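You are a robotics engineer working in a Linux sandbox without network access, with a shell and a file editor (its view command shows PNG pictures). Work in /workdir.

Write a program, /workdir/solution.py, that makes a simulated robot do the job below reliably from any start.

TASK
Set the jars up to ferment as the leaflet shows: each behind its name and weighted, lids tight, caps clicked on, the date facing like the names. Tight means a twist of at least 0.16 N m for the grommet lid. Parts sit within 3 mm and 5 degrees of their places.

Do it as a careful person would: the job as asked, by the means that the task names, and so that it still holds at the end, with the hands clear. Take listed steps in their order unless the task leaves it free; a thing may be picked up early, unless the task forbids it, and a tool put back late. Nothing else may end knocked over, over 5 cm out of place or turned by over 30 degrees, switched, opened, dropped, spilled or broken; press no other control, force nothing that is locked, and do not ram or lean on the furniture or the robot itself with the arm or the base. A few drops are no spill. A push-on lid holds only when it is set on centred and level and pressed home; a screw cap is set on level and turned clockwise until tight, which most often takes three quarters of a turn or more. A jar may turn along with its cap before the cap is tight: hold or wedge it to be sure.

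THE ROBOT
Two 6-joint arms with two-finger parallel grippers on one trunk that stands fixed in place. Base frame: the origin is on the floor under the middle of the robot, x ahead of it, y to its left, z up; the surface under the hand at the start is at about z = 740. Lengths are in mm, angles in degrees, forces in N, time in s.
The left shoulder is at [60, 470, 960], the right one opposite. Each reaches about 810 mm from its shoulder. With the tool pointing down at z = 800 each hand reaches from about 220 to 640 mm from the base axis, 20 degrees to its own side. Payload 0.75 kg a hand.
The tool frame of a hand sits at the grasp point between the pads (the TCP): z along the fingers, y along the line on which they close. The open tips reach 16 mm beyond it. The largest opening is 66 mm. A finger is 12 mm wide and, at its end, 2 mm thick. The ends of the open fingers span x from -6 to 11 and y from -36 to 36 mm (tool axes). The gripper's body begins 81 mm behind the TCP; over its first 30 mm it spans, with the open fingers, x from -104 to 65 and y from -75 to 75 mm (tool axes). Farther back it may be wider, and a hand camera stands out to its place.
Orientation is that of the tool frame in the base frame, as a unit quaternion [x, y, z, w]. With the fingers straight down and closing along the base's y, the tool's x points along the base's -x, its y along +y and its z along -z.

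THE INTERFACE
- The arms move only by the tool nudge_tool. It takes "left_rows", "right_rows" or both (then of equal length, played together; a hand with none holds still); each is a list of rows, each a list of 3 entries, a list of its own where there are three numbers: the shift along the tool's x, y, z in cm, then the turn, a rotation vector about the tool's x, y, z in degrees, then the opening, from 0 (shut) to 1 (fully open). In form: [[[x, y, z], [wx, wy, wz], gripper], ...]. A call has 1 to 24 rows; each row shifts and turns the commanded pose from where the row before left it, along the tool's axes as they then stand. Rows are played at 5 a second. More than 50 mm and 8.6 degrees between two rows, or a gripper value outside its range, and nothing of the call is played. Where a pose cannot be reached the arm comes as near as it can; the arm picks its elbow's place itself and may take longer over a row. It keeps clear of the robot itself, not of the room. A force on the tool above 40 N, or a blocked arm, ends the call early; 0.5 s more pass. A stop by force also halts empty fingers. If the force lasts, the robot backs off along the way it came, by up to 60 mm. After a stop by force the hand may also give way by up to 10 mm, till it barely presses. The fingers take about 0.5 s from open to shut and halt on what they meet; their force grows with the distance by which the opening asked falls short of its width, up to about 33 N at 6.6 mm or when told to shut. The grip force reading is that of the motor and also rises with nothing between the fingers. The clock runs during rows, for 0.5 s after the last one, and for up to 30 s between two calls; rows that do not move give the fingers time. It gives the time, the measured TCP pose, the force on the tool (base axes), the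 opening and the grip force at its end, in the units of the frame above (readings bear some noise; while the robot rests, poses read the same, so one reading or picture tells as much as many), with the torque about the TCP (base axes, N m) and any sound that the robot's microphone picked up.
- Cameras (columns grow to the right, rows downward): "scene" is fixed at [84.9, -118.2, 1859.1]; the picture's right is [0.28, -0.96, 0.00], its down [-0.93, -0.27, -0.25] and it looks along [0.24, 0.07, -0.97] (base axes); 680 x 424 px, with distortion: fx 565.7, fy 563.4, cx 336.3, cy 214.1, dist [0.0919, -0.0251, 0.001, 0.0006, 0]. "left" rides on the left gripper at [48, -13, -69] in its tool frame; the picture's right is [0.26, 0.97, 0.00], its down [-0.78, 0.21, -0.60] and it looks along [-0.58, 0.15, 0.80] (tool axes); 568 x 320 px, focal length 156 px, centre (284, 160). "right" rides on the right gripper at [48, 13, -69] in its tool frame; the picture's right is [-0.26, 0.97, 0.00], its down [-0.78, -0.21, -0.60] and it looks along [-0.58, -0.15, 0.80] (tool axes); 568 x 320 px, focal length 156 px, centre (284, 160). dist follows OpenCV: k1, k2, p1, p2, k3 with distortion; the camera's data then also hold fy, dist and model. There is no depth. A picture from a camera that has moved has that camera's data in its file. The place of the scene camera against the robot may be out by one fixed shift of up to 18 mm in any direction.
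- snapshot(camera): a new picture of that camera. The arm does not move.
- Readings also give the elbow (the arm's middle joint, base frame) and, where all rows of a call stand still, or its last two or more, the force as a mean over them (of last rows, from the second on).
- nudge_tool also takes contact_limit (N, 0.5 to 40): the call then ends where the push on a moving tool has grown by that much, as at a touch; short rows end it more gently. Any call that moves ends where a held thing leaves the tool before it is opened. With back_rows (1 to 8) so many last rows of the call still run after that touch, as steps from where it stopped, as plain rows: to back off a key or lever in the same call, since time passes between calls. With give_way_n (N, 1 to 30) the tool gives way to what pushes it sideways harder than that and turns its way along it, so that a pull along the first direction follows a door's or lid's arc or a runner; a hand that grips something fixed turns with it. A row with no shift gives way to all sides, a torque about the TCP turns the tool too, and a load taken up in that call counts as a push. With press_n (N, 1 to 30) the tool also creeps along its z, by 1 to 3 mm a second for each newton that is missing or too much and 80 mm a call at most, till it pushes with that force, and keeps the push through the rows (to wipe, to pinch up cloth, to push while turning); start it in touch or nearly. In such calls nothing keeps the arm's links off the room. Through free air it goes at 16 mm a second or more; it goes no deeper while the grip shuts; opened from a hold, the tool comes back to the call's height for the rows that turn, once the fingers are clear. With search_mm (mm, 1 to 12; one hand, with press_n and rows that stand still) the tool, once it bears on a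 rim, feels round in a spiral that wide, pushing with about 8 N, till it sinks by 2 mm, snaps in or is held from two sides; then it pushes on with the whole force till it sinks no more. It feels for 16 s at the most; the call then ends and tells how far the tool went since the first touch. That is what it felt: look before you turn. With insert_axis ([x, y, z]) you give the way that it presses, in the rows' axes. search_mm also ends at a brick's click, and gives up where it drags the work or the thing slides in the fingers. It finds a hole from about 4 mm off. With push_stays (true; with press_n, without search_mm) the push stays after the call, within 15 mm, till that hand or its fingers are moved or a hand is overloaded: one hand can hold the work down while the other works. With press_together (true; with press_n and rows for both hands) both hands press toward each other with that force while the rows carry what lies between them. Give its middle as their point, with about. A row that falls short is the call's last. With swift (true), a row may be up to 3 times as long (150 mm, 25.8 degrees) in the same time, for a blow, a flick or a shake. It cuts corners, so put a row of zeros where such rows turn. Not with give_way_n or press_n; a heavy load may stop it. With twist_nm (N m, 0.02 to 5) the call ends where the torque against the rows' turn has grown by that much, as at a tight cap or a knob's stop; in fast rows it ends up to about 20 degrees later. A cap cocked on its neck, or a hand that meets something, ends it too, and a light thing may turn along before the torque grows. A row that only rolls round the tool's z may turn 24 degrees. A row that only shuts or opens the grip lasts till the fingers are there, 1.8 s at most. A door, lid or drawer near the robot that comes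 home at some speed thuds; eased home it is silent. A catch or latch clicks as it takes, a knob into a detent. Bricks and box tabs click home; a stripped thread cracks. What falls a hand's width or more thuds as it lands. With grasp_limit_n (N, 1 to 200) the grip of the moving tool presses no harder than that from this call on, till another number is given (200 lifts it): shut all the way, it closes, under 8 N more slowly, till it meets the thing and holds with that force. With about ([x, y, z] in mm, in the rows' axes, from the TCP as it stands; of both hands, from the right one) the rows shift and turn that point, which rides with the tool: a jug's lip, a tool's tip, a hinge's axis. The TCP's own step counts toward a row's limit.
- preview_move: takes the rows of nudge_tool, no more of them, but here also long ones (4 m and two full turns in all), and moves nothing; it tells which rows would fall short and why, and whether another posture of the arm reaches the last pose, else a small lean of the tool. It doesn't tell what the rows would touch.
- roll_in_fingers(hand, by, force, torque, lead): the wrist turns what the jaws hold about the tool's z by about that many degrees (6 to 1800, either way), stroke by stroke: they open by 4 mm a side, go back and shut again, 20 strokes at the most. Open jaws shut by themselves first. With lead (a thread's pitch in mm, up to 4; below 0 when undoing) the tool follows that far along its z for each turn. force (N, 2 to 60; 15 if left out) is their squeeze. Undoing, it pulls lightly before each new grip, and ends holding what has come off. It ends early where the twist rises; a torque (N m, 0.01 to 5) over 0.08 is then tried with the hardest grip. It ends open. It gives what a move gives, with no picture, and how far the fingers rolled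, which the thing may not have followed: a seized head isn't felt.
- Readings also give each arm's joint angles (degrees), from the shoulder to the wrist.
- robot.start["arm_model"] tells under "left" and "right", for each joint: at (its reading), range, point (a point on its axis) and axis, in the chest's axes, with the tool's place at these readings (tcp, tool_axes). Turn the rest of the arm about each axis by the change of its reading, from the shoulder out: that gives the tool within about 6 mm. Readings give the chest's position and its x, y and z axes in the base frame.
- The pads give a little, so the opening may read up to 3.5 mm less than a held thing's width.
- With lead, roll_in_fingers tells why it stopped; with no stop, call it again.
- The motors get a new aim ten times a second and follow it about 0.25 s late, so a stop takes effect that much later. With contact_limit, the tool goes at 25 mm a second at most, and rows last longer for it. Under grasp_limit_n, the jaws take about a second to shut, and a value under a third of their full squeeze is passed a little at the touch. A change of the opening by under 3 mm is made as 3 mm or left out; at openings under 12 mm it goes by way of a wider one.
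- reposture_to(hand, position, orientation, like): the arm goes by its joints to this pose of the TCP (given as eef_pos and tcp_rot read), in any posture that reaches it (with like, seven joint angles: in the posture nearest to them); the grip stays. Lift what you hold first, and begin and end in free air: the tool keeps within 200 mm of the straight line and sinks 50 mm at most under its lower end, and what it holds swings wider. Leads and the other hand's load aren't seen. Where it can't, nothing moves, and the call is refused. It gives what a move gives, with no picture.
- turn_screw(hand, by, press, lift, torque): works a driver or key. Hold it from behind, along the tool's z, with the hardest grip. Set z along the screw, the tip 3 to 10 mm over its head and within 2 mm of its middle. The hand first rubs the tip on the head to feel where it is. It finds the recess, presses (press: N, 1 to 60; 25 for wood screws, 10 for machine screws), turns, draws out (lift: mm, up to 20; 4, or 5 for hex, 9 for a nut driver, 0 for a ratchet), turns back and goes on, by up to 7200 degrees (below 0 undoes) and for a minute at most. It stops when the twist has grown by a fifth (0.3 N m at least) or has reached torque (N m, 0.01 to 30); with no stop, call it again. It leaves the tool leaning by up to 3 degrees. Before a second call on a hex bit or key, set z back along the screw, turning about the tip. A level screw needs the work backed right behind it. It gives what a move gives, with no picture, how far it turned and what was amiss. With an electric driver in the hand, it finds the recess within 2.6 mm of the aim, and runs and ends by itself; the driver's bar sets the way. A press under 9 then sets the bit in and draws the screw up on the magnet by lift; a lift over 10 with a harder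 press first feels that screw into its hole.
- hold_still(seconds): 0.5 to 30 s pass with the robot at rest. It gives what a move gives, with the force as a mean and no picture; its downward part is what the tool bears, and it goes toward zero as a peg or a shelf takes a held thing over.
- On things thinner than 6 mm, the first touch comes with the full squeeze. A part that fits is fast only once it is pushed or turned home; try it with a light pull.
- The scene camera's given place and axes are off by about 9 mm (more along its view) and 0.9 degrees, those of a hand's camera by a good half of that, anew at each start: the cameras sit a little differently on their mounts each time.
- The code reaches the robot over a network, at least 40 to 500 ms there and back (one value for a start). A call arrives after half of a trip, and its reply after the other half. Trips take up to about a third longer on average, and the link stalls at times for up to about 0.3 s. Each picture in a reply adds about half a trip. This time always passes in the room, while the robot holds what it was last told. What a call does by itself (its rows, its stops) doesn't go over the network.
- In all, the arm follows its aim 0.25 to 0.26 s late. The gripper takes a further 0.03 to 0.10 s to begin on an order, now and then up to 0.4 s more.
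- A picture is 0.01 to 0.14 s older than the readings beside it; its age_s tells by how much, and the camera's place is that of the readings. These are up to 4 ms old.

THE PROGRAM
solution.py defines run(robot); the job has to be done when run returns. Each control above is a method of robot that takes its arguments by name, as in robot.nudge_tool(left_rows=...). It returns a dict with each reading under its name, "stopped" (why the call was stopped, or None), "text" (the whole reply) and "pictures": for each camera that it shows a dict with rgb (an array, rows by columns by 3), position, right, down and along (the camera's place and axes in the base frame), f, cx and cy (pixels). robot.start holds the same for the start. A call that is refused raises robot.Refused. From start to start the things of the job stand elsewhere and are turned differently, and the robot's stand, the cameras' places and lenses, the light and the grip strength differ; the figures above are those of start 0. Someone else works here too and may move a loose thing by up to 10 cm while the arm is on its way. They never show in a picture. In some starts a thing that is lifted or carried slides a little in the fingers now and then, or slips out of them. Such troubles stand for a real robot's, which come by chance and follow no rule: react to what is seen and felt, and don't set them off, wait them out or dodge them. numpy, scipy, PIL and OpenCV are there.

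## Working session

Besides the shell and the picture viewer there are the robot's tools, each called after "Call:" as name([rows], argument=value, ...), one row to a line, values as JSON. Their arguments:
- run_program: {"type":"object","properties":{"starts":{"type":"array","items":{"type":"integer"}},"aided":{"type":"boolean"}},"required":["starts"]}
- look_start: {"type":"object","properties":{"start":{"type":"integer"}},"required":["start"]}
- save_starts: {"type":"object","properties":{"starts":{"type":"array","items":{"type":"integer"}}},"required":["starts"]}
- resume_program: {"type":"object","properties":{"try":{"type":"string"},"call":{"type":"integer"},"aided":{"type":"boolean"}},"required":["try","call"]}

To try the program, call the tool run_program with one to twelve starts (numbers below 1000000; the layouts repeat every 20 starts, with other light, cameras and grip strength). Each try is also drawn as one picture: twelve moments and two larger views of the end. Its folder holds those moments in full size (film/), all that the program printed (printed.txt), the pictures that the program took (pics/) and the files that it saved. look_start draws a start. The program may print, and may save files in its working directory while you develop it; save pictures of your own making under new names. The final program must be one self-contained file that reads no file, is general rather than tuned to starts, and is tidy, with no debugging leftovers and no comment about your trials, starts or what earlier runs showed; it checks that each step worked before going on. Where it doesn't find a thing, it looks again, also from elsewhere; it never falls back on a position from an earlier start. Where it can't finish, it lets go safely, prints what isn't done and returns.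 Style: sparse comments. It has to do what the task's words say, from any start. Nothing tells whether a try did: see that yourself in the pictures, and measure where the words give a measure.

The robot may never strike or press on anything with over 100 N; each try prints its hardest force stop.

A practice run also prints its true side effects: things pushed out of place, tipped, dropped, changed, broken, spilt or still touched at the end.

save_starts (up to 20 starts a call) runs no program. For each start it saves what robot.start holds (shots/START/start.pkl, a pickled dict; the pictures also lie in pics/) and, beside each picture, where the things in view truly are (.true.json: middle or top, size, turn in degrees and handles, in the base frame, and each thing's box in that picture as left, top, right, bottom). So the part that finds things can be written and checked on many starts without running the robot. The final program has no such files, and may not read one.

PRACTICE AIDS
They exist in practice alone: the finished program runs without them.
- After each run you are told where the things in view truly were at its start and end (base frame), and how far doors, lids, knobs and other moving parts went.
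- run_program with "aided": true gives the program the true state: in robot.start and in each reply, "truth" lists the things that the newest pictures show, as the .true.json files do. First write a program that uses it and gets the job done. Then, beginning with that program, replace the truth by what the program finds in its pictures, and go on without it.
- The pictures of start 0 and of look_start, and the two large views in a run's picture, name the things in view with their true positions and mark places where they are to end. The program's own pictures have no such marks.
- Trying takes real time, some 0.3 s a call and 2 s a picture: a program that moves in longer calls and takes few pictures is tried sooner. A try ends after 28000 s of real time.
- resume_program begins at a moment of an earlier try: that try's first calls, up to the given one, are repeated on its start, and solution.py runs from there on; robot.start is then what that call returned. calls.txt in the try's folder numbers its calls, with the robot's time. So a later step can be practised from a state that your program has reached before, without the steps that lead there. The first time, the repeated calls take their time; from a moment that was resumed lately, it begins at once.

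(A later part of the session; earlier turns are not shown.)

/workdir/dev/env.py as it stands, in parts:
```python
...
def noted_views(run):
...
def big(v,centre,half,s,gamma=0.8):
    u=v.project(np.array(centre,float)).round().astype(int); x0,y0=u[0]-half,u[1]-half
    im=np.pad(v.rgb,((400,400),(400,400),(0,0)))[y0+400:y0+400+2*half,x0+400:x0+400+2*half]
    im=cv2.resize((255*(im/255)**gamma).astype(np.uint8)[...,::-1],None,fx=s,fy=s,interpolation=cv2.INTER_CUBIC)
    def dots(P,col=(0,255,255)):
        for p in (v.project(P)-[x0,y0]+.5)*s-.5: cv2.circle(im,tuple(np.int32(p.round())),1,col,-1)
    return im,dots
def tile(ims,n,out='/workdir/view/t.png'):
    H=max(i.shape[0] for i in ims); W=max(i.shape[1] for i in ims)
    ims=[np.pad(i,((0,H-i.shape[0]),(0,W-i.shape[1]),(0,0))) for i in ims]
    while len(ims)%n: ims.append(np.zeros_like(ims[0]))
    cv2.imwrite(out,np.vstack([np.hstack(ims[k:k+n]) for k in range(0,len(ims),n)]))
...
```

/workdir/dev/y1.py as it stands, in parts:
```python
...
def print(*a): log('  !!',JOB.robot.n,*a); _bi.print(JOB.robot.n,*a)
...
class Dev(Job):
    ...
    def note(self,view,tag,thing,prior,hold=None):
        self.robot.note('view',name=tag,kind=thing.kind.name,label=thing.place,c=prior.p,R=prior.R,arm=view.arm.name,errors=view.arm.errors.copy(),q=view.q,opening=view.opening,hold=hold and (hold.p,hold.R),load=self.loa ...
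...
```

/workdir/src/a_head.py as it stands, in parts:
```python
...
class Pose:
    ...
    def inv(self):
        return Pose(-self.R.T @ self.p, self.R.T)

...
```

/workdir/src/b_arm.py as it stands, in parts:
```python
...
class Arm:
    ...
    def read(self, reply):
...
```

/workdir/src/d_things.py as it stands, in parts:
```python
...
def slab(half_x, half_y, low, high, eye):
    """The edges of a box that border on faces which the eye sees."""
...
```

Call:
run_program(starts=[69,76,55,33,41,60,44,47,45,68], aided=true)

```text
start 69: the program ran to its end; ended at 17 s after 11 calls; force stops 0; side effects: none; picture: runs/024_start69/film.png
truly, at the start (base frame, mm): chili jar middle [535.0, 135.0, 804.0], turned -90.0 degrees; glass weight middle [390.0, 220.0, 765.0], turned -90.0 degrees; airlock middle [555.0, -370.0, 791.0], turned -90.0 degrees; mustard green jar middle [535.0, 45.0, 804.0], turned -90.0 degrees; glass weight middle [390.0, 140.0, 765.0], turned -90.0 degrees; airlock middle [555.0, -440.0, 791.0], turned -90.0 degrees; carrot jar middle [530.0, 245.0, 804.0], turned -97.0 degrees; glass weight middle [390.0, 60.0, 765.0], turned -90.0 degrees; airlock middle [555.0, -510.0, 791.0], turned -90.0 degrees; date slate middle [450.0, -405.0, 789.0], turned -90.0 degrees; grommet lid middle [538.0, -61.0, 767.0], turned -121.0 degrees; dust cap middle [355.0, -370.0, 760.0], turned -90.0 degrees; grommet lid middle [545.0, -150.0, 767.0], turned -90.0 degrees; dust cap middle [355.0, -445.0, 760.0], turned -90.0 degrees; grommet lid middle [545.0, -250.0, 767.0], turned -90.0 degrees; dust cap middle [355.0, -551.0, 760.0], turned -13.0 degrees
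truly, at the end (base frame, mm): chili jar middle [535.0, 135.0, 804.0], turned -90.0 degrees; glass weight middle [390.0, 220.0, 765.0], turned -90.0 degrees; airlock middle [555.0, -370.0, 791.0], turned -90.0 degrees; mustard green jar middle [535.0, 45.0, 804.0], turned -90.0 degrees; glass weight middle [390.0, 140.0, 765.0], turned -90.0 degrees; airlock middle [555.0, -440.0, 791.0], turned -90.0 degrees; carrot jar middle [530.0, 245.0, 804.0], turned -97.0 degrees; glass weight middle [390.0, 60.0, 765.0], turned -90.0 degrees; airlock middle [555.0, -510.0, 791.0], turned -90.0 degrees; date slate middle [450.0, -405.0, 789.0], turned -90.0 degrees; grommet lid middle [538.0, -61.0, 767.0], turned -121.0 degrees; dust cap middle [355.0, -370.0, 760.0], turned -90.0 degrees; grommet lid middle [545.0, -150.0, 767.0], turned -90.0 degrees; dust cap middle [355.0, -445.0, 760.0], turned -90.0 degrees; grommet lid middle [545.0, -250.0, 767.0], turned -90.0 degrees; dust cap middle [355.0, -551.0, 760.0], turned -13.0 degrees
11 FAILED Trouble('the caddy was not found')

start 76: the program ran to its end; ended at 220 s after 153 calls; force stops 0; side effects: none; picture: runs/024_start76/film.png
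truly, at the start (base frame, mm): chili jar middle [435.0, 185.0, 804.0], turned -90.0 degrees; glass weight middle [290.0, 270.0, 765.0], turned -90.0 degrees; airlock middle [455.0, -320.0, 791.0], turned -90.0 degrees; mustard green jar middle [435.0, 95.0, 804.0], turned -90.0 degrees; glass weight middle [290.0, 190.0, 765.0], turned -90.0 degrees; airlock middle [455.0, -390.0, 791.0], turned -90.0 degrees; carrot jar middle [435.0, 275.0, 804.0], turned -90.0 degrees; glass weight middle [290.0, 110.0, 765.0], turned -90.0 degrees; airlock middle [455.0, -460.0, 791.0], turned -90.0 degrees; date slate middle [350.0, -355.0, 789.0], turned -90.0 degrees; grommet lid middle [463.0, -19.0, 767.0], turned -128.0 degrees; dust cap middle [255.0, -320.0, 760.0], turned -90.0 degrees; grommet lid middle [462.0, -149.0, 767.0], turned -54.0 degrees; dust cap middle [255.0, -395.0, 760.0], turned -90.0 degrees; grommet lid middle [448.0, -253.0, 767.0], turned -28.0 degrees; dust cap middle [258.0, -486.0, 760.0], turned 45.0 degrees
truly, at the end (base frame, mm): chili jar middle [435.0, 185.0, 804.0], turned -90.0 degrees; glass weight middle [290.0, 270.0, 765.0], turned -90.0 degrees; mustard green jar middle [435.0, 95.0, 804.0], turned -90.0 degrees; glass weight middle [290.0, 190.0, 765.0], turned -90.0 degrees; carrot jar middle [435.0, 275.0, 804.0], turned -90.0 degrees; glass weight middle [290.0, 110.0, 765.0], turned -90.0 degrees; airlock middle [455.0, -460.0, 791.0], turned -90.0 degrees; date slate middle [342.0, -150.0, 807.0], turned -91.0 degrees; grommet lid middle [463.0, -19.0, 767.0], turned -128.0 degrees; dust cap middle [255.0, -320.0, 760.0], turned -90.0 degrees; grommet lid middle [462.0, -149.0, 767.0], turned -54.0 degrees; dust cap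 middle [255.0, -395.0, 760.0], turned -90.0 degrees; grommet lid middle [448.0, -253.0, 767.0], turned -28.0 degrees; dust cap middle [258.0, -486.0, 760.0], turned 45.0 degrees; jar caddy middle [306.0, -105.0, 772.0], turned -91.0 degrees; fermenting board middle [350.0, -100.0, 756.0], turned -90.0 degrees
153 FAILED Trouble('the slate does not stand where it was set')

start 55: the program ran to its end; ended at 802 s after 502 calls; force stops 0; side effects: none; picture: runs/024_start55/film.png
truly, at the start (base frame, mm): chili jar middle [535.0, 185.0, 804.0], turned -90.0 degrees; glass weight middle [407.0, 286.0, 765.0], turned -111.0 degrees; airlock middle [555.0, -320.0, 791.0], turned -90.0 degrees; mustard green jar middle [520.0, 105.0, 804.0], turned 105.0 degrees; glass weight middle [390.0, 190.0, 765.0], turned -90.0 degrees; airlock middle [555.0, -390.0, 791.0], turned -90.0 degrees; carrot jar middle [535.0, 275.0, 804.0], turned -90.0 degrees; glass weight middle [383.0, 91.0, 765.0], turned 147.0 degrees; airlock middle [555.0, -460.0, 791.0], turned -90.0 degrees; date slate middle [450.0, -355.0, 789.0], turned -90.0 degrees; grommet lid middle [545.0, 0.0, 767.0], turned -90.0 degrees; dust cap middle [371.0, -307.0, 760.0], turned 146.0 degrees; grommet lid middle [534.0, -79.0, 767.0], turned 8.0 degrees; dust cap middle [355.0, -395.0, 760.0], turned -90.0 degrees; grommet lid middle [550.0, -223.0, 767.0], turned 22.0 degrees; dust cap middle [363.0, -496.0, 760.0], turned -61.0 degrees
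truly, at the end (base frame, mm): chili jar middle [399.0, 0.0, 814.0], turned -113.0 degrees; glass weight middle [399.0, 1.0, 851.0], turned -138.0 degrees; airlock middle [555.0, -320.0, 791.0], turned -90.0 degrees; mustard green jar middle [401.0, -100.0, 814.0], turned 70.0 degrees; glass weight middle [400.0, -98.0, 851.0], turned -88.0 degrees; airlock middle [555.0, -390.0, 791.0], turned -90.0 degrees; carrot jar middle [400.0, -201.0, 814.0], turned -152.0 degrees; glass weight middle [399.0, -200.0, 851.0], turned 157.0 degrees; airlock middle [555.0, -460.0, 791.0], turned -90.0 degrees; date slate middle [445.0, -150.0, 799.0], turned -90.0 degrees; grommet lid middle [545.0, 0.0, 767.0], turned -90.0 degrees; dust cap middle [371.0, -307.0, 760.0], turned 146.0 degrees; grommet lid middle [401.0, -100.0, 866.0], turned -12.0 degrees; dust cap middle [355.0, -395.0, 760.0], turned -90.0 degrees; grommet lid middle [400.0, -201.0, 866.0], turned -16.0 degrees; dust cap middle [363.0, -496.0, 760.0], turned -61.0 degrees
465 no arm can bring the lid to its place; trying again
502 FAILED Trouble('the lid was not found')

start 33: the program ran to its end; ended at 363 s after 216 calls; force stops 1, the hardest at 40 N; side effects: fs weight2 is still touched; fs jar2 is still touched; picture: runs/024_start33/film.png
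truly, at the start (base frame, mm): chili jar middle [535.0, 335.0, 804.0], turned -90.0 degrees; glass weight middle [390.0, 406.0, 765.0], turned 55.0 degrees; airlock middle [555.0, -170.0, 791.0], turned -90.0 degrees; mustard green jar middle [535.0, 245.0, 804.0], turned -90.0 degrees; glass weight middle [390.0, 340.0, 765.0], turned -90.0 degrees; airlock middle [555.0, -240.0, 791.0], turned -90.0 degrees; carrot jar middle [535.0, 425.0, 804.0], turned -90.0 degrees; glass weight middle [405.0, 241.0, 765.0], turned 20.0 degrees; airlock middle [555.0, -310.0, 791.0], turned -90.0 degrees; date slate middle [450.0, -205.0, 789.0], turned -90.0 degrees; grommet lid middle [525.0, 131.0, 767.0], turned 32.0 degrees; dust cap middle [355.0, -170.0, 760.0], turned -90.0 degrees; grommet lid middle [536.0, 38.0, 767.0], turned 103.0 degrees; dust cap middle [355.0, -245.0, 760.0], turned -90.0 degrees; grommet lid middle [545.0, -50.0, 767.0], turned -90.0 degrees; dust cap middle [355.0, -320.0, 760.0], turned -90.0 degrees
truly, at the end (base frame, mm): chili jar middle [400.0, 152.0, 814.0], turned -118.0 degrees; glass weight middle [390.0, 406.0, 765.0], turned 55.0 degrees; airlock middle [555.0, -170.0, 791.0], turned -90.0 degrees; mustard green jar middle [400.0, 51.0, 814.0], turned -100.0 degrees; glass weight middle [390.0, 340.0, 765.0], turned -90.0 degrees; airlock middle [555.0, -240.0, 791.0], turned -90.0 degrees; carrot jar middle [400.0, -51.0, 815.0], turned -105.0 degrees; glass weight middle [322.0, 66.0, 826.0], turned 13.0 degrees; airlock middle [555.0, -310.0, 791.0], turned -90.0 degrees; date slate middle [445.0, 0.0, 799.0], turned -90.0 degrees; grommet lid middle [525.0, 131.0, 767.0], turned 32.0 degrees; dust cap middle [355.0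, -170.0, 760.0], turned -90.0 degrees; grommet lid middle [536.0, 38.0, 767.0], turned 103.0 degrees; dust cap middle [355.0, -245.0, 760.0], turned -90.0 degrees; grommet lid middle [545.0, -50.0, 767.0], turned -90.0 degrees; dust cap middle [355.0, -320.0, 760.0], turned -90.0 degrees
178 the left arm cannot get there; trying again
202 the seat of the weight is not in sight; trying again
215 stopped in row 21 (left hand): the force on the tool passed its limit at 40 N (the readings are from after the stop); the commanded pose is now the measured one; trying again
216 FAILED Trouble('the left arm cannot get there')

start 41: the program ran to its end; ended at 271 s after 190 calls; force stops 0; side effects: none; picture: runs/024_start41/film.png
truly, at the start (base frame, mm): chili jar middle [485.0, 185.0, 804.0], turned -90.0 degrees; glass weight middle [340.0, 270.0, 765.0], turned -90.0 degrees; airlock middle [505.0, -320.0, 791.0], turned -90.0 degrees; mustard green jar middle [485.0, 95.0, 804.0], turned -90.0 degrees; glass weight middle [340.0, 190.0, 765.0], turned -90.0 degrees; airlock middle [505.0, -390.0, 791.0], turned -90.0 degrees; carrot jar middle [485.0, 275.0, 804.0], turned -90.0 degrees; glass weight middle [340.0, 110.0, 765.0], turned -90.0 degrees; airlock middle [505.0, -460.0, 791.0], turned -90.0 degrees; date slate middle [400.0, -355.0, 789.0], turned -90.0 degrees; grommet lid middle [495.0, 0.0, 767.0], turned -90.0 degrees; dust cap middle [305.0, -320.0, 760.0], turned -90.0 degrees; grommet lid middle [514.0, -83.0, 767.0], turned -2.0 degrees; dust cap middle [305.0, -395.0, 760.0], turned -90.0 degrees; grommet lid middle [497.0, -223.0, 767.0], turned -27.0 degrees; dust cap middle [305.0, -470.0, 760.0], turned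 -90.0 degrees
truly, at the end (base frame, mm): chili jar middle [485.0, 185.0, 804.0], turned -90.0 degrees; glass weight middle [340.0, 270.0, 765.0], turned -90.0 degrees; airlock middle [505.0, -320.0, 791.0], turned -90.0 degrees; mustard green jar middle [485.0, 95.0, 804.0], turned -90.0 degrees; glass weight middle [340.0, 190.0, 765.0], turned -90.0 degrees; airlock middle [505.0, -390.0, 791.0], turned -90.0 degrees; carrot jar middle [485.0, 275.0, 804.0], turned -90.0 degrees; glass weight middle [340.0, 110.0, 765.0], turned -90.0 degrees; airlock middle [505.0, -460.0, 791.0], turned -90.0 degrees; date slate middle [391.0, -148.0, 807.0], turned -91.0 degrees; grommet lid middle [495.0, 0.0, 767.0], turned -90.0 degrees; dust cap middle [305.0, -320.0, 760.0], turned -90.0 degrees; grommet lid middle [514.0, -83.0, 767.0], turned -2.0 degrees; dust cap middle [305.0, -395.0, 760.0], turned -90.0 degrees; grommet lid middle [497.0, -223.0, 767.0], turned -27.0 degrees; dust cap middle [305.0, -470.0, 760.0], turned -90.0 degrees
190 FAILED Trouble('the slate does not stand where it was set')

start 60: the program ran to its end; ended at 830 s after 645 calls; force stops 2, the hardest at 47 N; side effects: none; picture: runs/024_start60/film.png
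truly, at the start (base frame, mm): chili jar middle [435.0, 335.0, 804.0], turned -90.0 degrees; glass weight middle [290.0, 420.0, 765.0], turned -90.0 degrees; airlock middle [455.0, -170.0, 791.0], turned -90.0 degrees; mustard green jar middle [435.0, 245.0, 804.0], turned -90.0 degrees; glass weight middle [290.0, 340.0, 765.0], turned -90.0 degrees; airlock middle [455.0, -240.0, 791.0], turned -90.0 degrees; carrot jar middle [435.0, 425.0, 804.0], turned -90.0 degrees; glass weight middle [290.0, 260.0, 765.0], turned -90.0 degrees; airlock middle [455.0, -310.0, 791.0], turned -90.0 degrees; date slate middle [350.0, -205.0, 789.0], turned -90.0 degrees; grommet lid middle [432.0, 149.0, 767.0], turned -7.0 degrees; dust cap middle [255.0, -170.0, 760.0], turned -90.0 degrees; grommet lid middle [431.0, 39.0, 767.0], turned 125.0 degrees; dust cap middle [255.0, -245.0, 760.0], turned -90.0 degrees; grommet lid middle [454.0, -97.0, 767.0], turned -113.0 degrees; dust cap middle [252.0, -350.0, 760.0], turned 67.0 degrees
truly, at the end (base frame, mm): chili jar middle [298.0, 148.0, 814.0], turned -123.0 degrees; glass weight middle [297.0, 149.0, 851.0], turned -131.0 degrees; airlock middle [455.0, -170.0, 791.0], turned -90.0 degrees; mustard green jar middle [297.0, 48.0, 814.0], turned -106.0 degrees; glass weight middle [297.0, 48.0, 851.0], turned -122.0 degrees; airlock middle [455.0, -240.0, 791.0], turned -90.0 degrees; carrot jar middle [296.0, -52.0, 814.0], turned -149.0 degrees; glass weight middle [296.0, -52.0, 851.0], turned -112.0 degrees; airlock middle [455.0, -310.0, 791.0], turned -90.0 degrees; date slate middle [392.0, 24.0, 757.0], turned -178.0 degrees; grommet lid middle [432.0, 149.0, 767.0], turned -7.0 degrees; dust cap middle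 [255.0, -170.0, 760.0], turned -90.0 degrees; grommet lid middle [448.0, 48.0, 767.0], turned 113.0 degrees; dust cap middle [255.0, -245.0, 760.0], turned -90.0 degrees; grommet lid middle [454.0, -97.0, 767.0], turned -113.0 degrees; dust cap middle [252.0, -350.0, 760.0], turned 67.0 degrees
265 the slate did not go into its seat; trying again
546 stopped in row 2 (left hand): the force on the tool passed its limit at 43 N (the readings are from after the stop); the commanded pose is now the measured one; trying again
561 the lid is not where it was; trying again
594 stopped in row 2 (left hand): the force on the tool passed its limit at 47 N (the readings are from after the stop); the commanded pose is now the measured one; trying again
609 the lid is not where it was; trying again
645 FAILED Trouble('the lid was not found')

start 44: the program ran to its end; ended at 1141 s after 763 calls; force stops 1, the hardest at 40 N; side effects: fs lock1 is still touched; picture: runs/024_start44/film.png
truly, at the start (base frame, mm): chili jar middle [535.0, 235.0, 804.0], turned -90.0 degrees; glass weight middle [390.0, 320.0, 765.0], turned -90.0 degrees; airlock middle [555.0, -270.0, 791.0], turned -90.0 degrees; mustard green jar middle [532.0, 128.0, 804.0], turned 71.0 degrees; glass weight middle [390.0, 240.0, 765.0], turned -90.0 degrees; airlock middle [555.0, -340.0, 791.0], turned -90.0 degrees; carrot jar middle [535.0, 325.0, 804.0], turned -90.0 degrees; glass weight middle [390.0, 160.0, 765.0], turned -90.0 degrees; airlock middle [555.0, -410.0, 791.0], turned -90.0 degrees; date slate middle [450.0, -305.0, 789.0], turned -90.0 degrees; grommet lid middle [545.0, 50.0, 767.0], turned -90.0 degrees; dust cap middle [364.0, -282.0, 760.0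], turned -18.0 degrees; grommet lid middle [545.0, -50.0, 767.0], turned -90.0 degrees; dust cap middle [355.0, -345.0, 760.0], turned -90.0 degrees; grommet lid middle [545.0, -150.0, 767.0], turned -90.0 degrees; dust cap middle [355.0, -420.0, 760.0], turned -90.0 degrees
truly, at the end (base frame, mm): chili jar middle [399.0, 49.0, 814.0], turned -132.0 degrees; glass weight middle [399.0, 47.0, 851.0], turned -127.0 degrees; airlock middle [399.0, 49.0, 898.0], turned -40.0 degrees; mustard green jar middle [400.0, -51.0, 814.0], turned -83.0 degrees; glass weight middle [400.0, -53.0, 851.0], turned 116.0 degrees; airlock middle [400.0, -50.0, 898.0], turned -89.0 degrees; carrot jar middle [400.0, -151.0, 814.0], turned -141.0 degrees; glass weight middle [399.0, -150.0, 851.0], turned -95.0 degrees; airlock middle [400.0, -150.0, 898.0], turned -55.0 degrees; date slate middle [444.0, -101.0, 799.0], turned -90.0 degrees; grommet lid middle [399.0, 49.0, 866.0], turned -134.0 degrees; dust cap middle [399.0, 49.0, 930.0], turned -8.0 degrees; grommet lid middle [400.0, -50.0, 866.0], turned 126.0 degrees; dust cap middle [370.0, -87.0, 796.0], turned -57.0 degrees; grommet lid middle [400.0, -151.0, 866.0], turned -108.0 degrees; dust cap middle [355.0, -420.0, 760.0], turned -90.0 degrees
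742 the seat of the cap is not in sight; trying again
761 stopped in row 3 (right hand): the force on the tool passed its limit at 40 N (the readings are from after the stop); the commanded pose is now the measured one; trying again
763 FAILED Trouble('the right arm cannot get there')

start 47: the program ran to its end; ended at 1341 s after 832 calls; force stops 0; side effects: none; picture: runs/024_start47/film.png
truly, at the start (base frame, mm): chili jar middle [435.0, 235.0, 804.0], turned -90.0 degrees; glass weight middle [290.0, 320.0, 765.0], turned -90.0 degrees; airlock middle [455.0, -270.0, 791.0], turned -90.0 degrees; mustard green jar middle [425.0, 126.0, 804.0], turned 99.0 degrees; glass weight middle [290.0, 240.0, 765.0], turned -90.0 degrees; airlock middle [455.0, -340.0, 791.0], turned -90.0 degrees; carrot jar middle [435.0, 325.0, 804.0], turned -90.0 degrees; glass weight middle [290.0, 160.0, 765.0], turned -90.0 degrees; airlock middle [455.0, -410.0, 791.0], turned -90.0 degrees; date slate middle [350.0, -305.0, 789.0], turned -90.0 degrees; grommet lid middle [445.0, 33.0, 767.0], turned -44.0 degrees; dust cap middle [255.0, -270.0, 760.0], turned -90.0 degrees; grommet lid middle [453.0, -98.0, 767.0], turned 157.0 degrees; dust cap middle [255.0, -345.0, 760.0], turned -90.0 degrees; grommet lid middle [433.0, -197.0, 767.0], turned 140.0 degrees; dust cap middle [255.0, -420.0, 760.0], turned -90.0 degrees
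truly, at the end (base frame, mm): chili jar middle [299.0, 48.0, 814.0], turned 103.0 degrees; glass weight middle [300.0, 48.0, 851.0], turned 102.0 degrees; airlock middle [299.0, 48.0, 898.0], turned -67.0 degrees; mustard green jar middle [299.0, -52.0, 814.0], turned 61.0 degrees; airlock middle [299.0, -51.0, 898.0], turned -78.0 degrees; carrot jar middle [298.0, -151.0, 814.0], turned -148.0 degrees; airlock middle [298.0, -151.0, 898.0], turned -46.0 degrees; date slate middle [343.0, -102.0, 799.0], turned -91.0 degrees; grommet lid middle [299.0, 48.0, 866.0], turned 147.0 degrees; dust cap middle [299.0, 48.0, 930.0], turned -146.0 degrees; grommet lid middle [299.0, -52.0, 866.0], turned 137.0 degrees; dust cap middle [299.0, -51.0, 930.0], turned -65.0 degrees; grommet lid middle [298.0, -151.0, 866.0], turned 54.0 degrees; dust cap middle [298.0, -151.0, 930.0], turned -51.0 degrees; fermenting set leaflet middle [663.0, -281.0, 873.0], turned -82.0 degrees
756 the seat of the cap is not in sight; trying again
760 the seat of the cap is not in sight; trying again
764 the seat of the cap is not in sight; trying again
768 the seat of the cap is not in sight; trying again

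start 45: the program ran to its end; ended at 1235 s after 783 calls; force stops 0; side effects: none; picture: runs/024_start45/film.png
truly, at the start (base frame, mm): chili jar middle [453.0, 297.0, 804.0], turned 73.0 degrees; glass weight middle [283.0, 386.0, 765.0], turned 152.0 degrees; airlock middle [455.0, -220.0, 791.0], turned -90.0 degrees; mustard green jar middle [435.0, 195.0, 804.0], turned -90.0 degrees; glass weight middle [287.0, 276.0, 765.0], turned 8.0 degrees; airlock middle [455.0, -290.0, 791.0], turned -90.0 degrees; carrot jar middle [435.0, 375.0, 804.0], turned -90.0 degrees; glass weight middle [290.0, 210.0, 765.0], turned -90.0 degrees; airlock middle [455.0, -360.0, 791.0], turned -90.0 degrees; date slate middle [350.0, -255.0, 789.0], turned -90.0 degrees; grommet lid middle [445.0, 100.0, 767.0], turned -90.0 degrees; dust cap middle [255.0, -220.0, 760.0], turned -90.0 degrees; grommet lid middle [426.0, 17.0, 767.0], turned 10.0 degrees; dust cap middle [255.0, -295.0, 760.0], turned -90.0 degrees; grommet lid middle [445.0, -100.0, 767.0], turned -90.0 degrees; dust cap middle [265.0, -401.0, 760.0], turned -78.0 degrees
truly, at the end (base frame, mm): chili jar middle [300.0, 99.0, 814.0], turned 17.0 degrees; glass weight middle [298.0, 101.0, 851.0], turned 91.0 degrees; airlock middle [300.0, 99.0, 898.0], turned -72.0 degrees; mustard green jar middle [299.0, 0.0, 814.0], turned 103.0 degrees; glass weight middle [300.0, 1.0, 851.0], turned -154.0 degrees; airlock middle [299.0, 0.0, 898.0], turned -84.0 degrees; carrot jar middle [299.0, -101.0, 814.0], turned -179.0 degrees; glass weight middle [299.0, -103.0, 851.0], turned -129.0 degrees; airlock middle [299.0, -101.0, 898.0], turned -78.0 degrees; grommet lid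 middle [300.0, 99.0, 866.0], turned -141.0 degrees; dust cap middle [300.0, 99.0, 930.0], turned -125.0 degrees; grommet lid middle [299.0, 0.0, 866.0], turned -162.0 degrees; dust cap middle [299.0, 0.0, 930.0], turned -40.0 degrees; grommet lid middle [299.0, -101.0, 866.0], turned -116.0 degrees; dust cap middle [299.0, -101.0, 930.0], turned -41.0 degrees
124 stopped in row 5 (left hand): the held thing left the tool; the commanded pose is now the measured one; trying again
669 the fingers missed the cap; trying again

start 68: the program ran to its end; ended at 900 s after 614 calls; force stops 0; side effects: none; picture: runs/024_start68/film.png
truly, at the start (base frame, mm): chili jar middle [435.0, 235.0, 804.0], turned -90.0 degrees; glass weight middle [290.0, 320.0, 765.0], turned -90.0 degrees; airlock middle [455.0, -270.0, 791.0], turned -90.0 degrees; mustard green jar middle [435.0, 145.0, 804.0], turned -90.0 degrees; glass weight middle [290.0, 240.0, 765.0], turned -90.0 degrees; airlock middle [455.0, -340.0, 791.0], turned -90.0 degrees; carrot jar middle [448.0, 333.0, 804.0], turned -40.0 degrees; glass weight middle [290.0, 160.0, 765.0], turned -90.0 degrees; airlock middle [455.0, -410.0, 791.0], turned -90.0 degrees; date slate middle [350.0, -305.0, 789.0], turned -90.0 degrees; grommet lid middle [454.0, 33.0, 767.0], turned 30.0 degrees; dust cap middle [256.0, -280.0, 760.0], turned 98.0 degrees; grommet lid middle [445.0, -50.0, 767.0], turned -90.0 degrees; dust cap middle [255.0, -345.0, 760.0], turned -90.0 degrees; grommet lid middle [433.0, -178.0, 767.0], turned 128.0 degrees; dust cap middle [255.0, -420.0, 760.0], turned -90.0 degrees
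truly, at the end (base frame, mm): chili jar middle [435.0, 235.0, 804.0], turned -90.0 degrees; glass weight middle [290.0, 320.0, 765.0], turned -90.0 degrees; mustard green jar middle [435.0, 145.0, 804.0], turned -90.0 degrees; glass weight middle [290.0, 240.0, 765.0], turned -90.0 degrees; carrot jar middle [448.0, 333.0, 804.0], turned -40.0 degrees; glass weight middle [290.0, 160.0, 765.0], turned -90.0 degrees; airlock middle [455.0, -410.0, 791.0], turned -90.0 degrees; date slate middle [405.0, -101.0, 765.0], turned -178.0 degrees; grommet lid middle [454.0, 33.0, 767.0], turned 30.0 degrees; dust cap middle [256.0, -280.0, 760.0], turned 98.0 degrees; grommet lid middle [446.0, -50.0, 767.0], turned -90.0 degrees; dust cap middle [255.0, -345.0, 760.0], turned -90.0 degrees; grommet lid middle [433.0, -178.0, 767.0], turned 128.0 degrees; dust cap middle [255.0, -420.0, 760.0], turned -90.0 degrees; jar caddy middle [306.0, -54.0, 772.0], turned -91.0 degrees; fermenting board middle [350.0, -50.0, 756.0], turned -90.0 degrees
261 the slate did not go into its seat; trying again
450 the slate did not go into its seat; trying again
614 FAILED Trouble('the slate does not stand where it was set')
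```

```bash
cd /workdir; for s in 76 41; do echo "#### $s"; head -c 3500 runs/024_start$s/log.txt | cut -c1-220; done; echo "#### 68"; sed -n 1,50p runs/024_start68/log.txt | cut -c1-200
```

```text
#### 76
caddy [302.5 -98.9 790. ] 0.7 true [ 300. -100.] mat 158.0 418.0 [-1.6 -0.4  0.3  3.5  1.1  4.6  1.1  1.9  0.5 -0.1  0.4 -0.4 -6.1  1.6  8.7 -0.  -0.1  0.2 -0.  -0. ] [ 1.   0.   0.  -0.4 -2.7  0.4 -1.1 -1.9  2.8 -0.3  0
found cap:1.3 cap:1.2 cap:0.9 lid:1.2 lid:1.8 lid:1.2 jar:0.5 jar:0.8 jar:0.6 weight:0.3 weight:0.5 weight:0.7 airlock:0.3 airlock:0.7 airlock:0.3 slate:1.8 [20.23, 30.5, 54.2]
names [12.5 49.8 30.3] [(np.int64(0), array([434.4, 187.8, 754. ])), (np.int64(2), array([433.5, 278. , 754. ])), (np.int64(1), array([435.7,  97.7, 754. ]))]
== 57 slate 3
  57 grasp slate right lean 0 at [ 357.5 -353.5  754. ] to [ 348.2 -148.4  764. ] trim [ 0.   0.7  0.6 -0.4  0.2  0. ]
   61 locate slate 0.60 moved [-1.2 -0.1] e-t [ 0.5 -0.3  0. ] tilt 0
   hold [ 0.9  0.  63.7] open 4.8
   69 held 0.87 shift [ 0.4  2.1 -1.9] turn [-0.2 -0.2  0.1] e-t [-0.5  1.5 -2.6] tilt 1 est 0.9
   69 caddy 0.92 [ 0.5 -0.3] -0.3
    peck False [-0.7 -1.6 -3.1] F 6.8 push 0.4
    peck False [-0.5 -1.  -2.8] F 5.1 push 0.4
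    peck False [-0.3 -1.  -2.9] F 6.0 push 0.4
   86 held 0.80 shift [-0.3  0.3 -0.2] turn [-0.1  0.4  0.3] e-t [-0.2  2.  -3.3] tilt 0 est 0.3
   86 caddy 0.93 [ 0.1 -0.2] -0.2
    peck False [-1.9 -0.1 -3.1] F 6.8 push 0.4
    peck False [-1.6  0.  -3.3] F 6.3 push 0.4
    peck False [-0.5 -0.5 -3.2] F 5.1 push 0.4
   102 held 0.73 shift [ 0.1  0.2 -0.3] turn [ 0.1 -0.   0.1] e-t [-0.4  2.  -3.7] tilt 0 est 0.2
   102 caddy 0.97 [ 0.2 -0.1] -0.2
    peck True [-1.9 -0.5 -3.7] F 4.2 push -1.5
   116 held 0.92 shift [  2.3 -13.8   4.2] turn [-18.2  -2.5   0.2] e-t [ 0.5  4.4 -4.6] tilt 29 est 18.3
   116 caddy 0.89 [-0.4 -2.1] -0.5
    peck True [-0.5 -1.7 -4.1] F 1.3 push -1.5
   132 held 0.77 shift [  0.9 -23.2  -5.4] turn [-18.2  -2.    1.1] e-t [ -0.3  -2.8 -12.8] tilt 37 est 18.4
   132 caddy 0.89 [-2.  -4.6] -0.8
    peck True [-2.5  0.2 -5.2] F 1.5 push -1.5
   144 seated [ 2.  -5.5 -4.7] F [ 1.6  4.2 12.7] e-t [  0.1   3.3 -27.7] tilt 15
   let go at [ 2.  -5.5 -4.7] F [ 1.6  4.2 12.7]
   148 locate slate 0.40 moved [0. 0.] e-t [ 1.3 -7.7 -8. ] tilt 56
   150 locate slate 0.27 moved [0. 0.] e-t [ 1.3 -7.7 -8. ] tilt 56
   152 locate slate 0.30 moved [0. 0.] e-t [ 1.3 -7.7 -8. ] tilt 56
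Traceback (most recent call last):
  File "solution.py", line 1597, in run
    try: job.work(); log('DONE')
         ~~~~~~~~^^
  File "solution.py", line 1487, in work
    self.fit_in(kind, place)
    ~~~~~~~~~~~^^^^^^^^^^^^^
  File "solution.py", line 1570, in fit_in
    log(f'== {self.robot.n} {kind.name} {place}'); self.save(); super().fit_in(kind,place)
                                                                ~~~~~~~~~~~~~~^^^^^^^^^^^^
  File "solution.py", line 1481, in fit_in
    self.see_standing()
    ~~~~~~~~~~~~~~~~~^^
  File "solution.py", line 1316, in see_standing
    raise Trouble(f"the {self.thing} does not stand where it was set")
<run_path>.Trouble: the slate does not stand where it was set

  !! 153 FAILED Trouble('the slate does not stand where it was set')
real 305 calls 153
#### 41
caddy [ 352.5 -102.1  790. ] -0.7 true [ 350. -100.] mat 157.0 417.0 [ 2.2  1.1 -0.3 -4.9 -3.1 -1.6 -0.9 -1.6  6.1 -0.3  0.3  0.   1.   3.9 -1.5 -0.5  0.3 -0.2  0.   0.1] [ 0.2 -0.1  0.1 -2.   0.6  3.8  0.9  1.6  2.2  0.
found cap:1.1 cap:1.1 cap:0.9 lid:1.6 lid:1.7 lid:0.6 jar:0.7 jar:0.6 jar:0.9 weight:0.2 weight:1.0 weight:0.0 airlock:0.5 airlock:0.6 airlock:1.0 slate:0.7 [20.6, 31.63, 53.32]
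names [13.7 48.3 31.2] [(np.int64(0), array([491.5, 181.6, 754. ])), (np.int64(2), array([492.6, 271.4, 754. ])), (np.int64(1), array([490.7,  91.4, 754. ]))]
== 57 slate 3
  57 grasp slate right lean 0 at [ 400.2 -357.5  754. ] to [ 396.9 -152.6  764. ] trim [ 0.   0.7  0.6 -0.4  0.2  0. ]
   61 locate slate 0.64 moved [-0.8 -0.5] e-t [-0.1 -0.3  0. ] tilt 0
   hold [ 0.4  0.  62.5] open 4.8
   69 held 0.90 shift [ 1.2  2.9 -1.1] turn [ 1.5 -0.8  0.3] e-t [-0.6  1.9 -1.7] tilt 0 est 1.8
   69 caddy 0.94 [ 0.2 -0.3] -0.2
    peck False [-0.8 -0.1 -1.9] F 4.6 push 0.4
    peck False [-1.1 -0.  -2.2] F 4.7 push 0.4
    peck False [-1.4 -0.7 -2. ] F 7.1 push 0.4
   90 held 0.77 shift [-0.1  0.8 -0.2] turn [0.6 0.1 0.1] e-t [-0.9  2.6 -1.3] tilt 2 est 0.3
   90 caddy 0.95 [ 0.3 -0.6] -0.3
    peck False [-0.8 -0.2 -2.4] F 5.1 push 0.4
    peck False [-0.6 -0.2 -2.4] F 6.1 push 0.4
    peck False [-1.5 -2.  -2.1] F 8.0 push 0.4
   105 held 0.68 shift [ 0.2  0.6 -0.4] turn [ 0.4 -0.1  0.1] e-t [-0.6  2.  -1.7] tilt 2 est 0.4
   105 caddy 0.97 [ 0.3 -0.4] -0.1
    peck False [-1.  -0.4 -2.8] F 8.9 push 0.4
    peck False [-1.9 -1.  -2.8] F 6.5 push 0.4
    peck False [-2.4 -1.4 -2.9] F 6.8 push 0.4
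   122 held 0.87 shift [ 0.7  0.8 -0.5] turn [ 0.4 -0.5 -0. ] e-t [-0.4  3.1 -1.9] tilt 3 est 0.3
   122 caddy 1.00 [ 0.2 -0.5] -0.2
    peck True [-0.7 -0.2 -3.5] F 1.9 push -1.5
   137 held 0.96 shift [  0.6 -14.4   2. ] turn [-18.2  -0.6   0.7] e-t [ 0.6  4.7 -5.3] tilt 29 est 18.3
   137 caddy 1.00 [-1.  -1.6] -0.5
    peck False [ 0.3 -0.7  0.5] F 8.0 push 0.4
    peck False [ 1.  -0.8  0.6] F 9.6 push 0.4
    peck False [ 1.  -1.6  0.5] F 10.0 push 0.4
   153 held 0.83 shift [-0.1  0.5  0.3] turn [-0.2  0.3  0.1] e-t [ 0.2  7.2 -2.8] tilt 11 est 0.5
   153 caddy 0.90 [-1.1 -1.4] -0.5
    peck True [-2.7 -2.1 -4.9] F 1.5 push -3.0
   168 held 0.64 shift [  0.3 -22.4  -7.1] turn [-18.3  -1.1   0.9] e-t [ -0.3  -0.8 -14.1] tilt 35 est 18.4
   168 caddy 0.87 [-2.9 -3.6] -0.9
    peck True [-3.7 -0.  -6.5] F 1.4 push -1.5
   181 seated [2.6 1.6 5.2] F [-1.   2.8 14. ] e-t [  1.    4.2 -15.8] tilt 17
   let go at [2.6 1.6 5.2] F [-1.   2.8 14. ]
   185 locate slate 0.37 moved [0. 0.] e-t [ 2.7 -4.1 -8. ] tilt 55
   187 locate slate 0.29 moved [0. 0.] e-t [ 2.7 -4.1 -8. ] tilt 55
   189 locate slate 0.26 moved [0. 0.] e-t [ 2.7 -4.1 -8. ] tilt 55
Traceback (most recent call last):
  File "solution.py", line 1597, in run
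    try: job.work(); log('DONE')
         ~~~~~~~~^^
  File "solution.py", line 1487, in work
    self.fit_in(kind, place)
    ~~~~~~~~~~~^^^^^^^^^^^^^
  File "solution.py", line 1570, in fit_in
    log(f'== {self.robot.n} {kind.name} {place}'); self.save(); super().fit_in(kind,place)
                                                                ~~~~~~~~~~~~~~^^^^^^^^^^^^
  File "solution.py", line 1481, in fit_in
    self.see_standing()
    ~~~~~~~~~~~~~~~~~^^
  File "solution.py", line 1316, in see_standing
    raise Trouble(f"the {self.thing} does not stand where it was set")
<run_path>.
#### 68
caddy [301.7 -49.8 790. ] -0.0 true [300. -50.] mat 157.0 417.0 [ 0.7  0.5  0.4 -1.5 -2.3  1.8 -0.3 -0.2  4.7 -0.7 -0.1  0.2  8.4  0.3 -3.7 -0.2  0.3 -0.5 -0.   0. ] [ 0.1  0.5  0.4 -0.4 -1.5  1.7  0.
found cap:0.2 cap:1.5 cap:0.7 lid:0.9 lid:0.9 lid:1.2 jar:2.3 jar:1.4 jar:0.4 weight:0.3 weight:0.4 weight:0.4 airlock:0.7 airlock:1.1 airlock:1.0 slate:0.5 [20.06, 30.66, 55.07]
names [10.5 53.8 32.4] [(np.int64(0), array([439.2, 234.7, 754. ])), (np.int64(2), array([451.1, 332.2, 754. ])), (np.int64(1), array([437.3, 145.2, 754. ]))]
== 57 slate 3
  57 grasp slate right lean 0 at [ 352.  -305.1  754. ] to [346.6 -99.9 764. ] trim [ 0.   0.7  0.6 -0.4  0.2  0. ]
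   61 locate slate 0.86 moved [0.7 1. ] e-t [1.2 0.8 0. ] tilt 0
   hold [ 0.6  0.  64.3] open 4.8
   69 held 0.93 shift [ 0.6  0.7 -0.7] turn [ 0.3 -0.5  0.5] e-t [ 1.5  1.1 -0.8] tilt 1 est 1.1
   69 caddy 1.00 [ 0.4 -0.5] -0.1
    peck False [-1.6 -0.1 -1.4] F 6.9 push 0.4
    peck False [-0.1 -0.  -1.4] F 5.3 push 0.4
    peck False [-0.6 -0.1 -1.3] F 6.2 push 0.4
   84 held 0.96 shift [ 0.1  0.6 -0.5] turn [ 0.4 -0.   0.1] e-t [ 0.9  2.2 -1.3] tilt 1 est 0.2
   84 caddy 1.00 [ 0.2 -0.4] -0.1
    peck False [-1.3  0.1 -1.3] F 5.3 push 0.4
    peck False [-0.3  0.1 -2.2] F 8.5 push 0.4
    peck False [-0.5 -0.1 -2. ] F 8.6 push 0.4
   103 held 0.93 shift [ 0.3  0.5 -0.3] turn [ 0.3 -0.2 -0. ] e-t [ 1.4  2.6 -1.1] tilt 1 est 0.4
   103 caddy 1.00 [ 0.3 -0.1] -0.1
    peck False [-0.4  0.4 -2.4] F 8.2 push 0.4
    peck False [-0.1  0.5 -2.6] F 8.3 push 0.4
    peck False [ 0.7  0.2 -3. ] F 8.4 push 0.4
   122 held 1.00 shift [ 0.4 -0.1 -0.4] turn [ 0.1 -0.6  0. ] e-t [ 2.2  1.8 -1.1] tilt 2 est 0.7
   122 caddy 1.00 [ 0.1 -0. ] -0.1
    peck True [-0.5 -0.5 -3.3] F 3.8 push -1.5
   136 held 0.98 shift [  0.4 -14.3   1. ] turn [-18.1  -0.4   0.5] e-t [ 1.4  3.7 -2.2] tilt 26 est 18.2
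   136 caddy 1.00 [-1.1 -2.4] -0.4
    peck False [0.9 0.8 1.4] F 10.2 push 0.4
    peck False [ 1.1 -0.7  1.3] F 11.7 push 0.4
    peck False [ 0.6 -0.8  1.2] F 9.6 push 0.4
   152 held 0.78 shift [-0.   0.3 -0. ] turn [-0.   0.1  0. ] e-t [ 1.3  5.1 -1.8] tilt 7 est 0.2
   152 caddy 1.00 [-1.1 -2.3] -0.5
    peck True [-0.8 -1.4 -3.4] F 7.0 push -1.5
   166 held 0.65 shift [ 3.7 -6.6  0.2] turn [-0.2 -4.9 -0.1] e-t [ 2.3  5.2 -3. ] tilt 30 est 4.9
   166 caddy 1.00 [-2.3 -4.4] -0.8
    peck False [2.5 0.4 2.9] F 12.0 push 0.4
    peck False [2.1 0.5 2.6] F 8.8 push 0.4
    peck False [ 2.  -0.2  2.4] F 11.7 push 0.4
   183 held 0.60 shift [ 0.8 -0.5  0.8] turn [-0.4 -0.7 -0. ] e-t [ 2.3  4.6 -4. ] tilt 33 est 0.8
   183 caddy 0.96 [-2.4 -4.3] -0.8
    peck False [0.9 0.6 3. ] F 12.3 push 0.4
    peck False [1.8 0.6 2.7] F 8.4 push 0.4
    peck False [2.6 0.7 2.5] F 11.5 push 0.4
   198 held 0.68 shift [ 1.2 -0.9  0.5] turn [-0.3 -1.  -0. ] e-t [ 2.8  6.2 -3.5] tilt 38 est 1.2
   198 caddy 0.96 [-2.3 -4.3] -0.8
    peck False [1.1 0.9 2.7] F 10.6 push 0.4
    peck False [ 1.6 -0.5  2.3] F 10.2 push 0.4
    peck False [2.3 0.4 1.8] F 11.4 push 0.4
   214 held 0.56 shift [ 0.5 -2.9  0. ] turn [-0.1 -0.6 -0. ] e-t [ 2.8  3.8 -5. ] tilt 41 est 0.8
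   214 caddy 0.98 [-2.2 -4.1] -0.8
```

View /workdir/runs/024_start41/film.png

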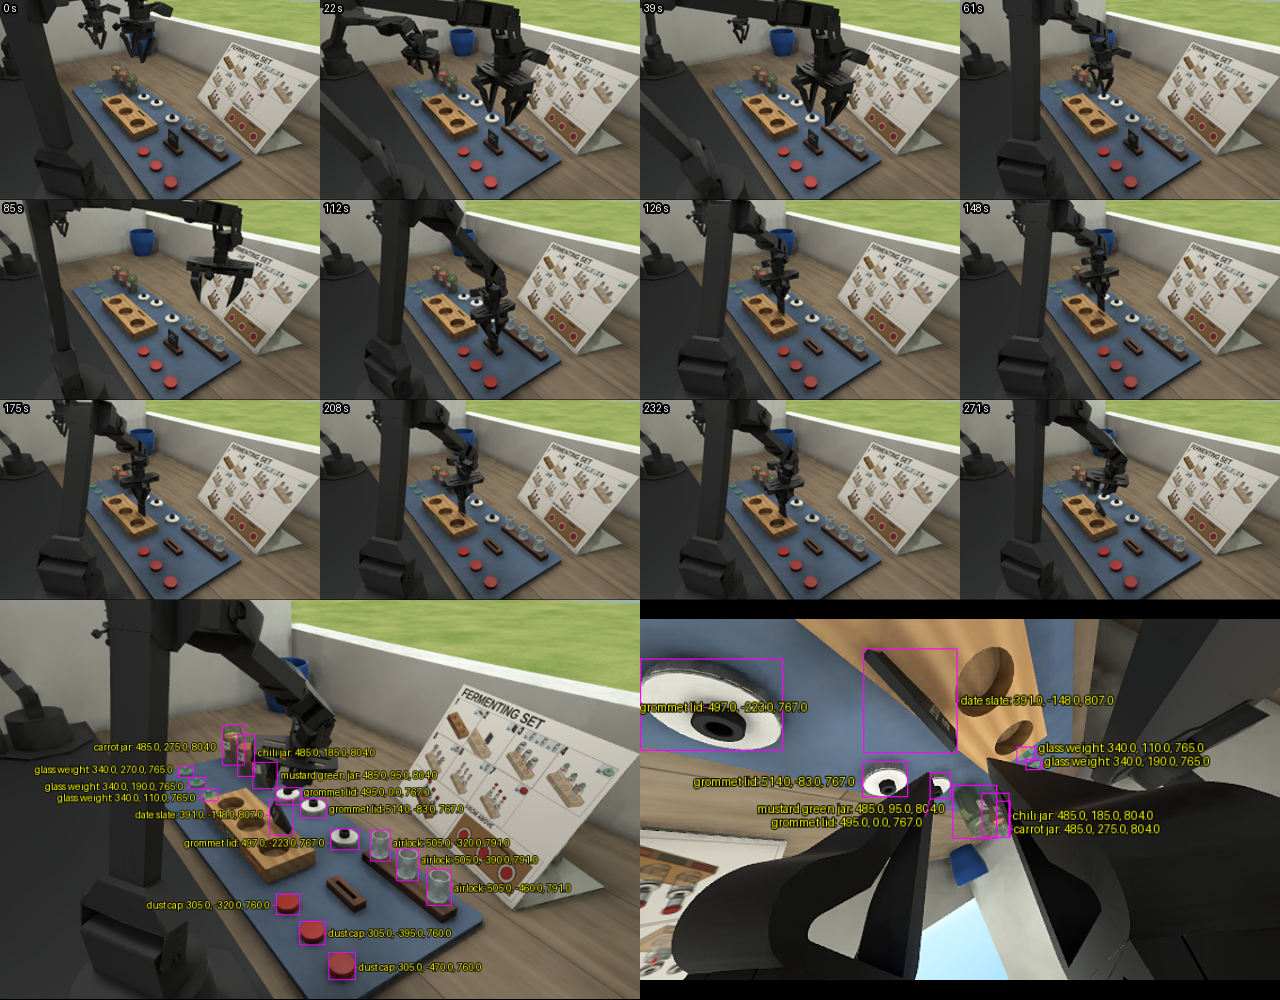

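```bash
cd /workdir && cat > dev/s3.py <<'EOF'
exec(open('/workdir/dev/env.py').read())
ims=[]
for run in sys.argv[1:]:
    start,V=noted_views(run)
    v=[v for v in V if v.note['name']=='held' and v.note['kind']=='slate'][0]
    pose=Pose(v.note['c'],v.note['R'])
    im,dots=big(v,pose@[0,0,45],75,4,0.5); ims.append(im.copy()); dots(pose@slab(3,25,0,70,pose.inv()@v.camera.p).points); ims.append(im)
    print(pose.inv()@v.camera.p)
tile(ims,2)
EOF
python dev/s3.py 024_start76 024_start41
```

```text
[-11.42 -44.36 124.18]
[-10.42 -46.41 125.85]
```

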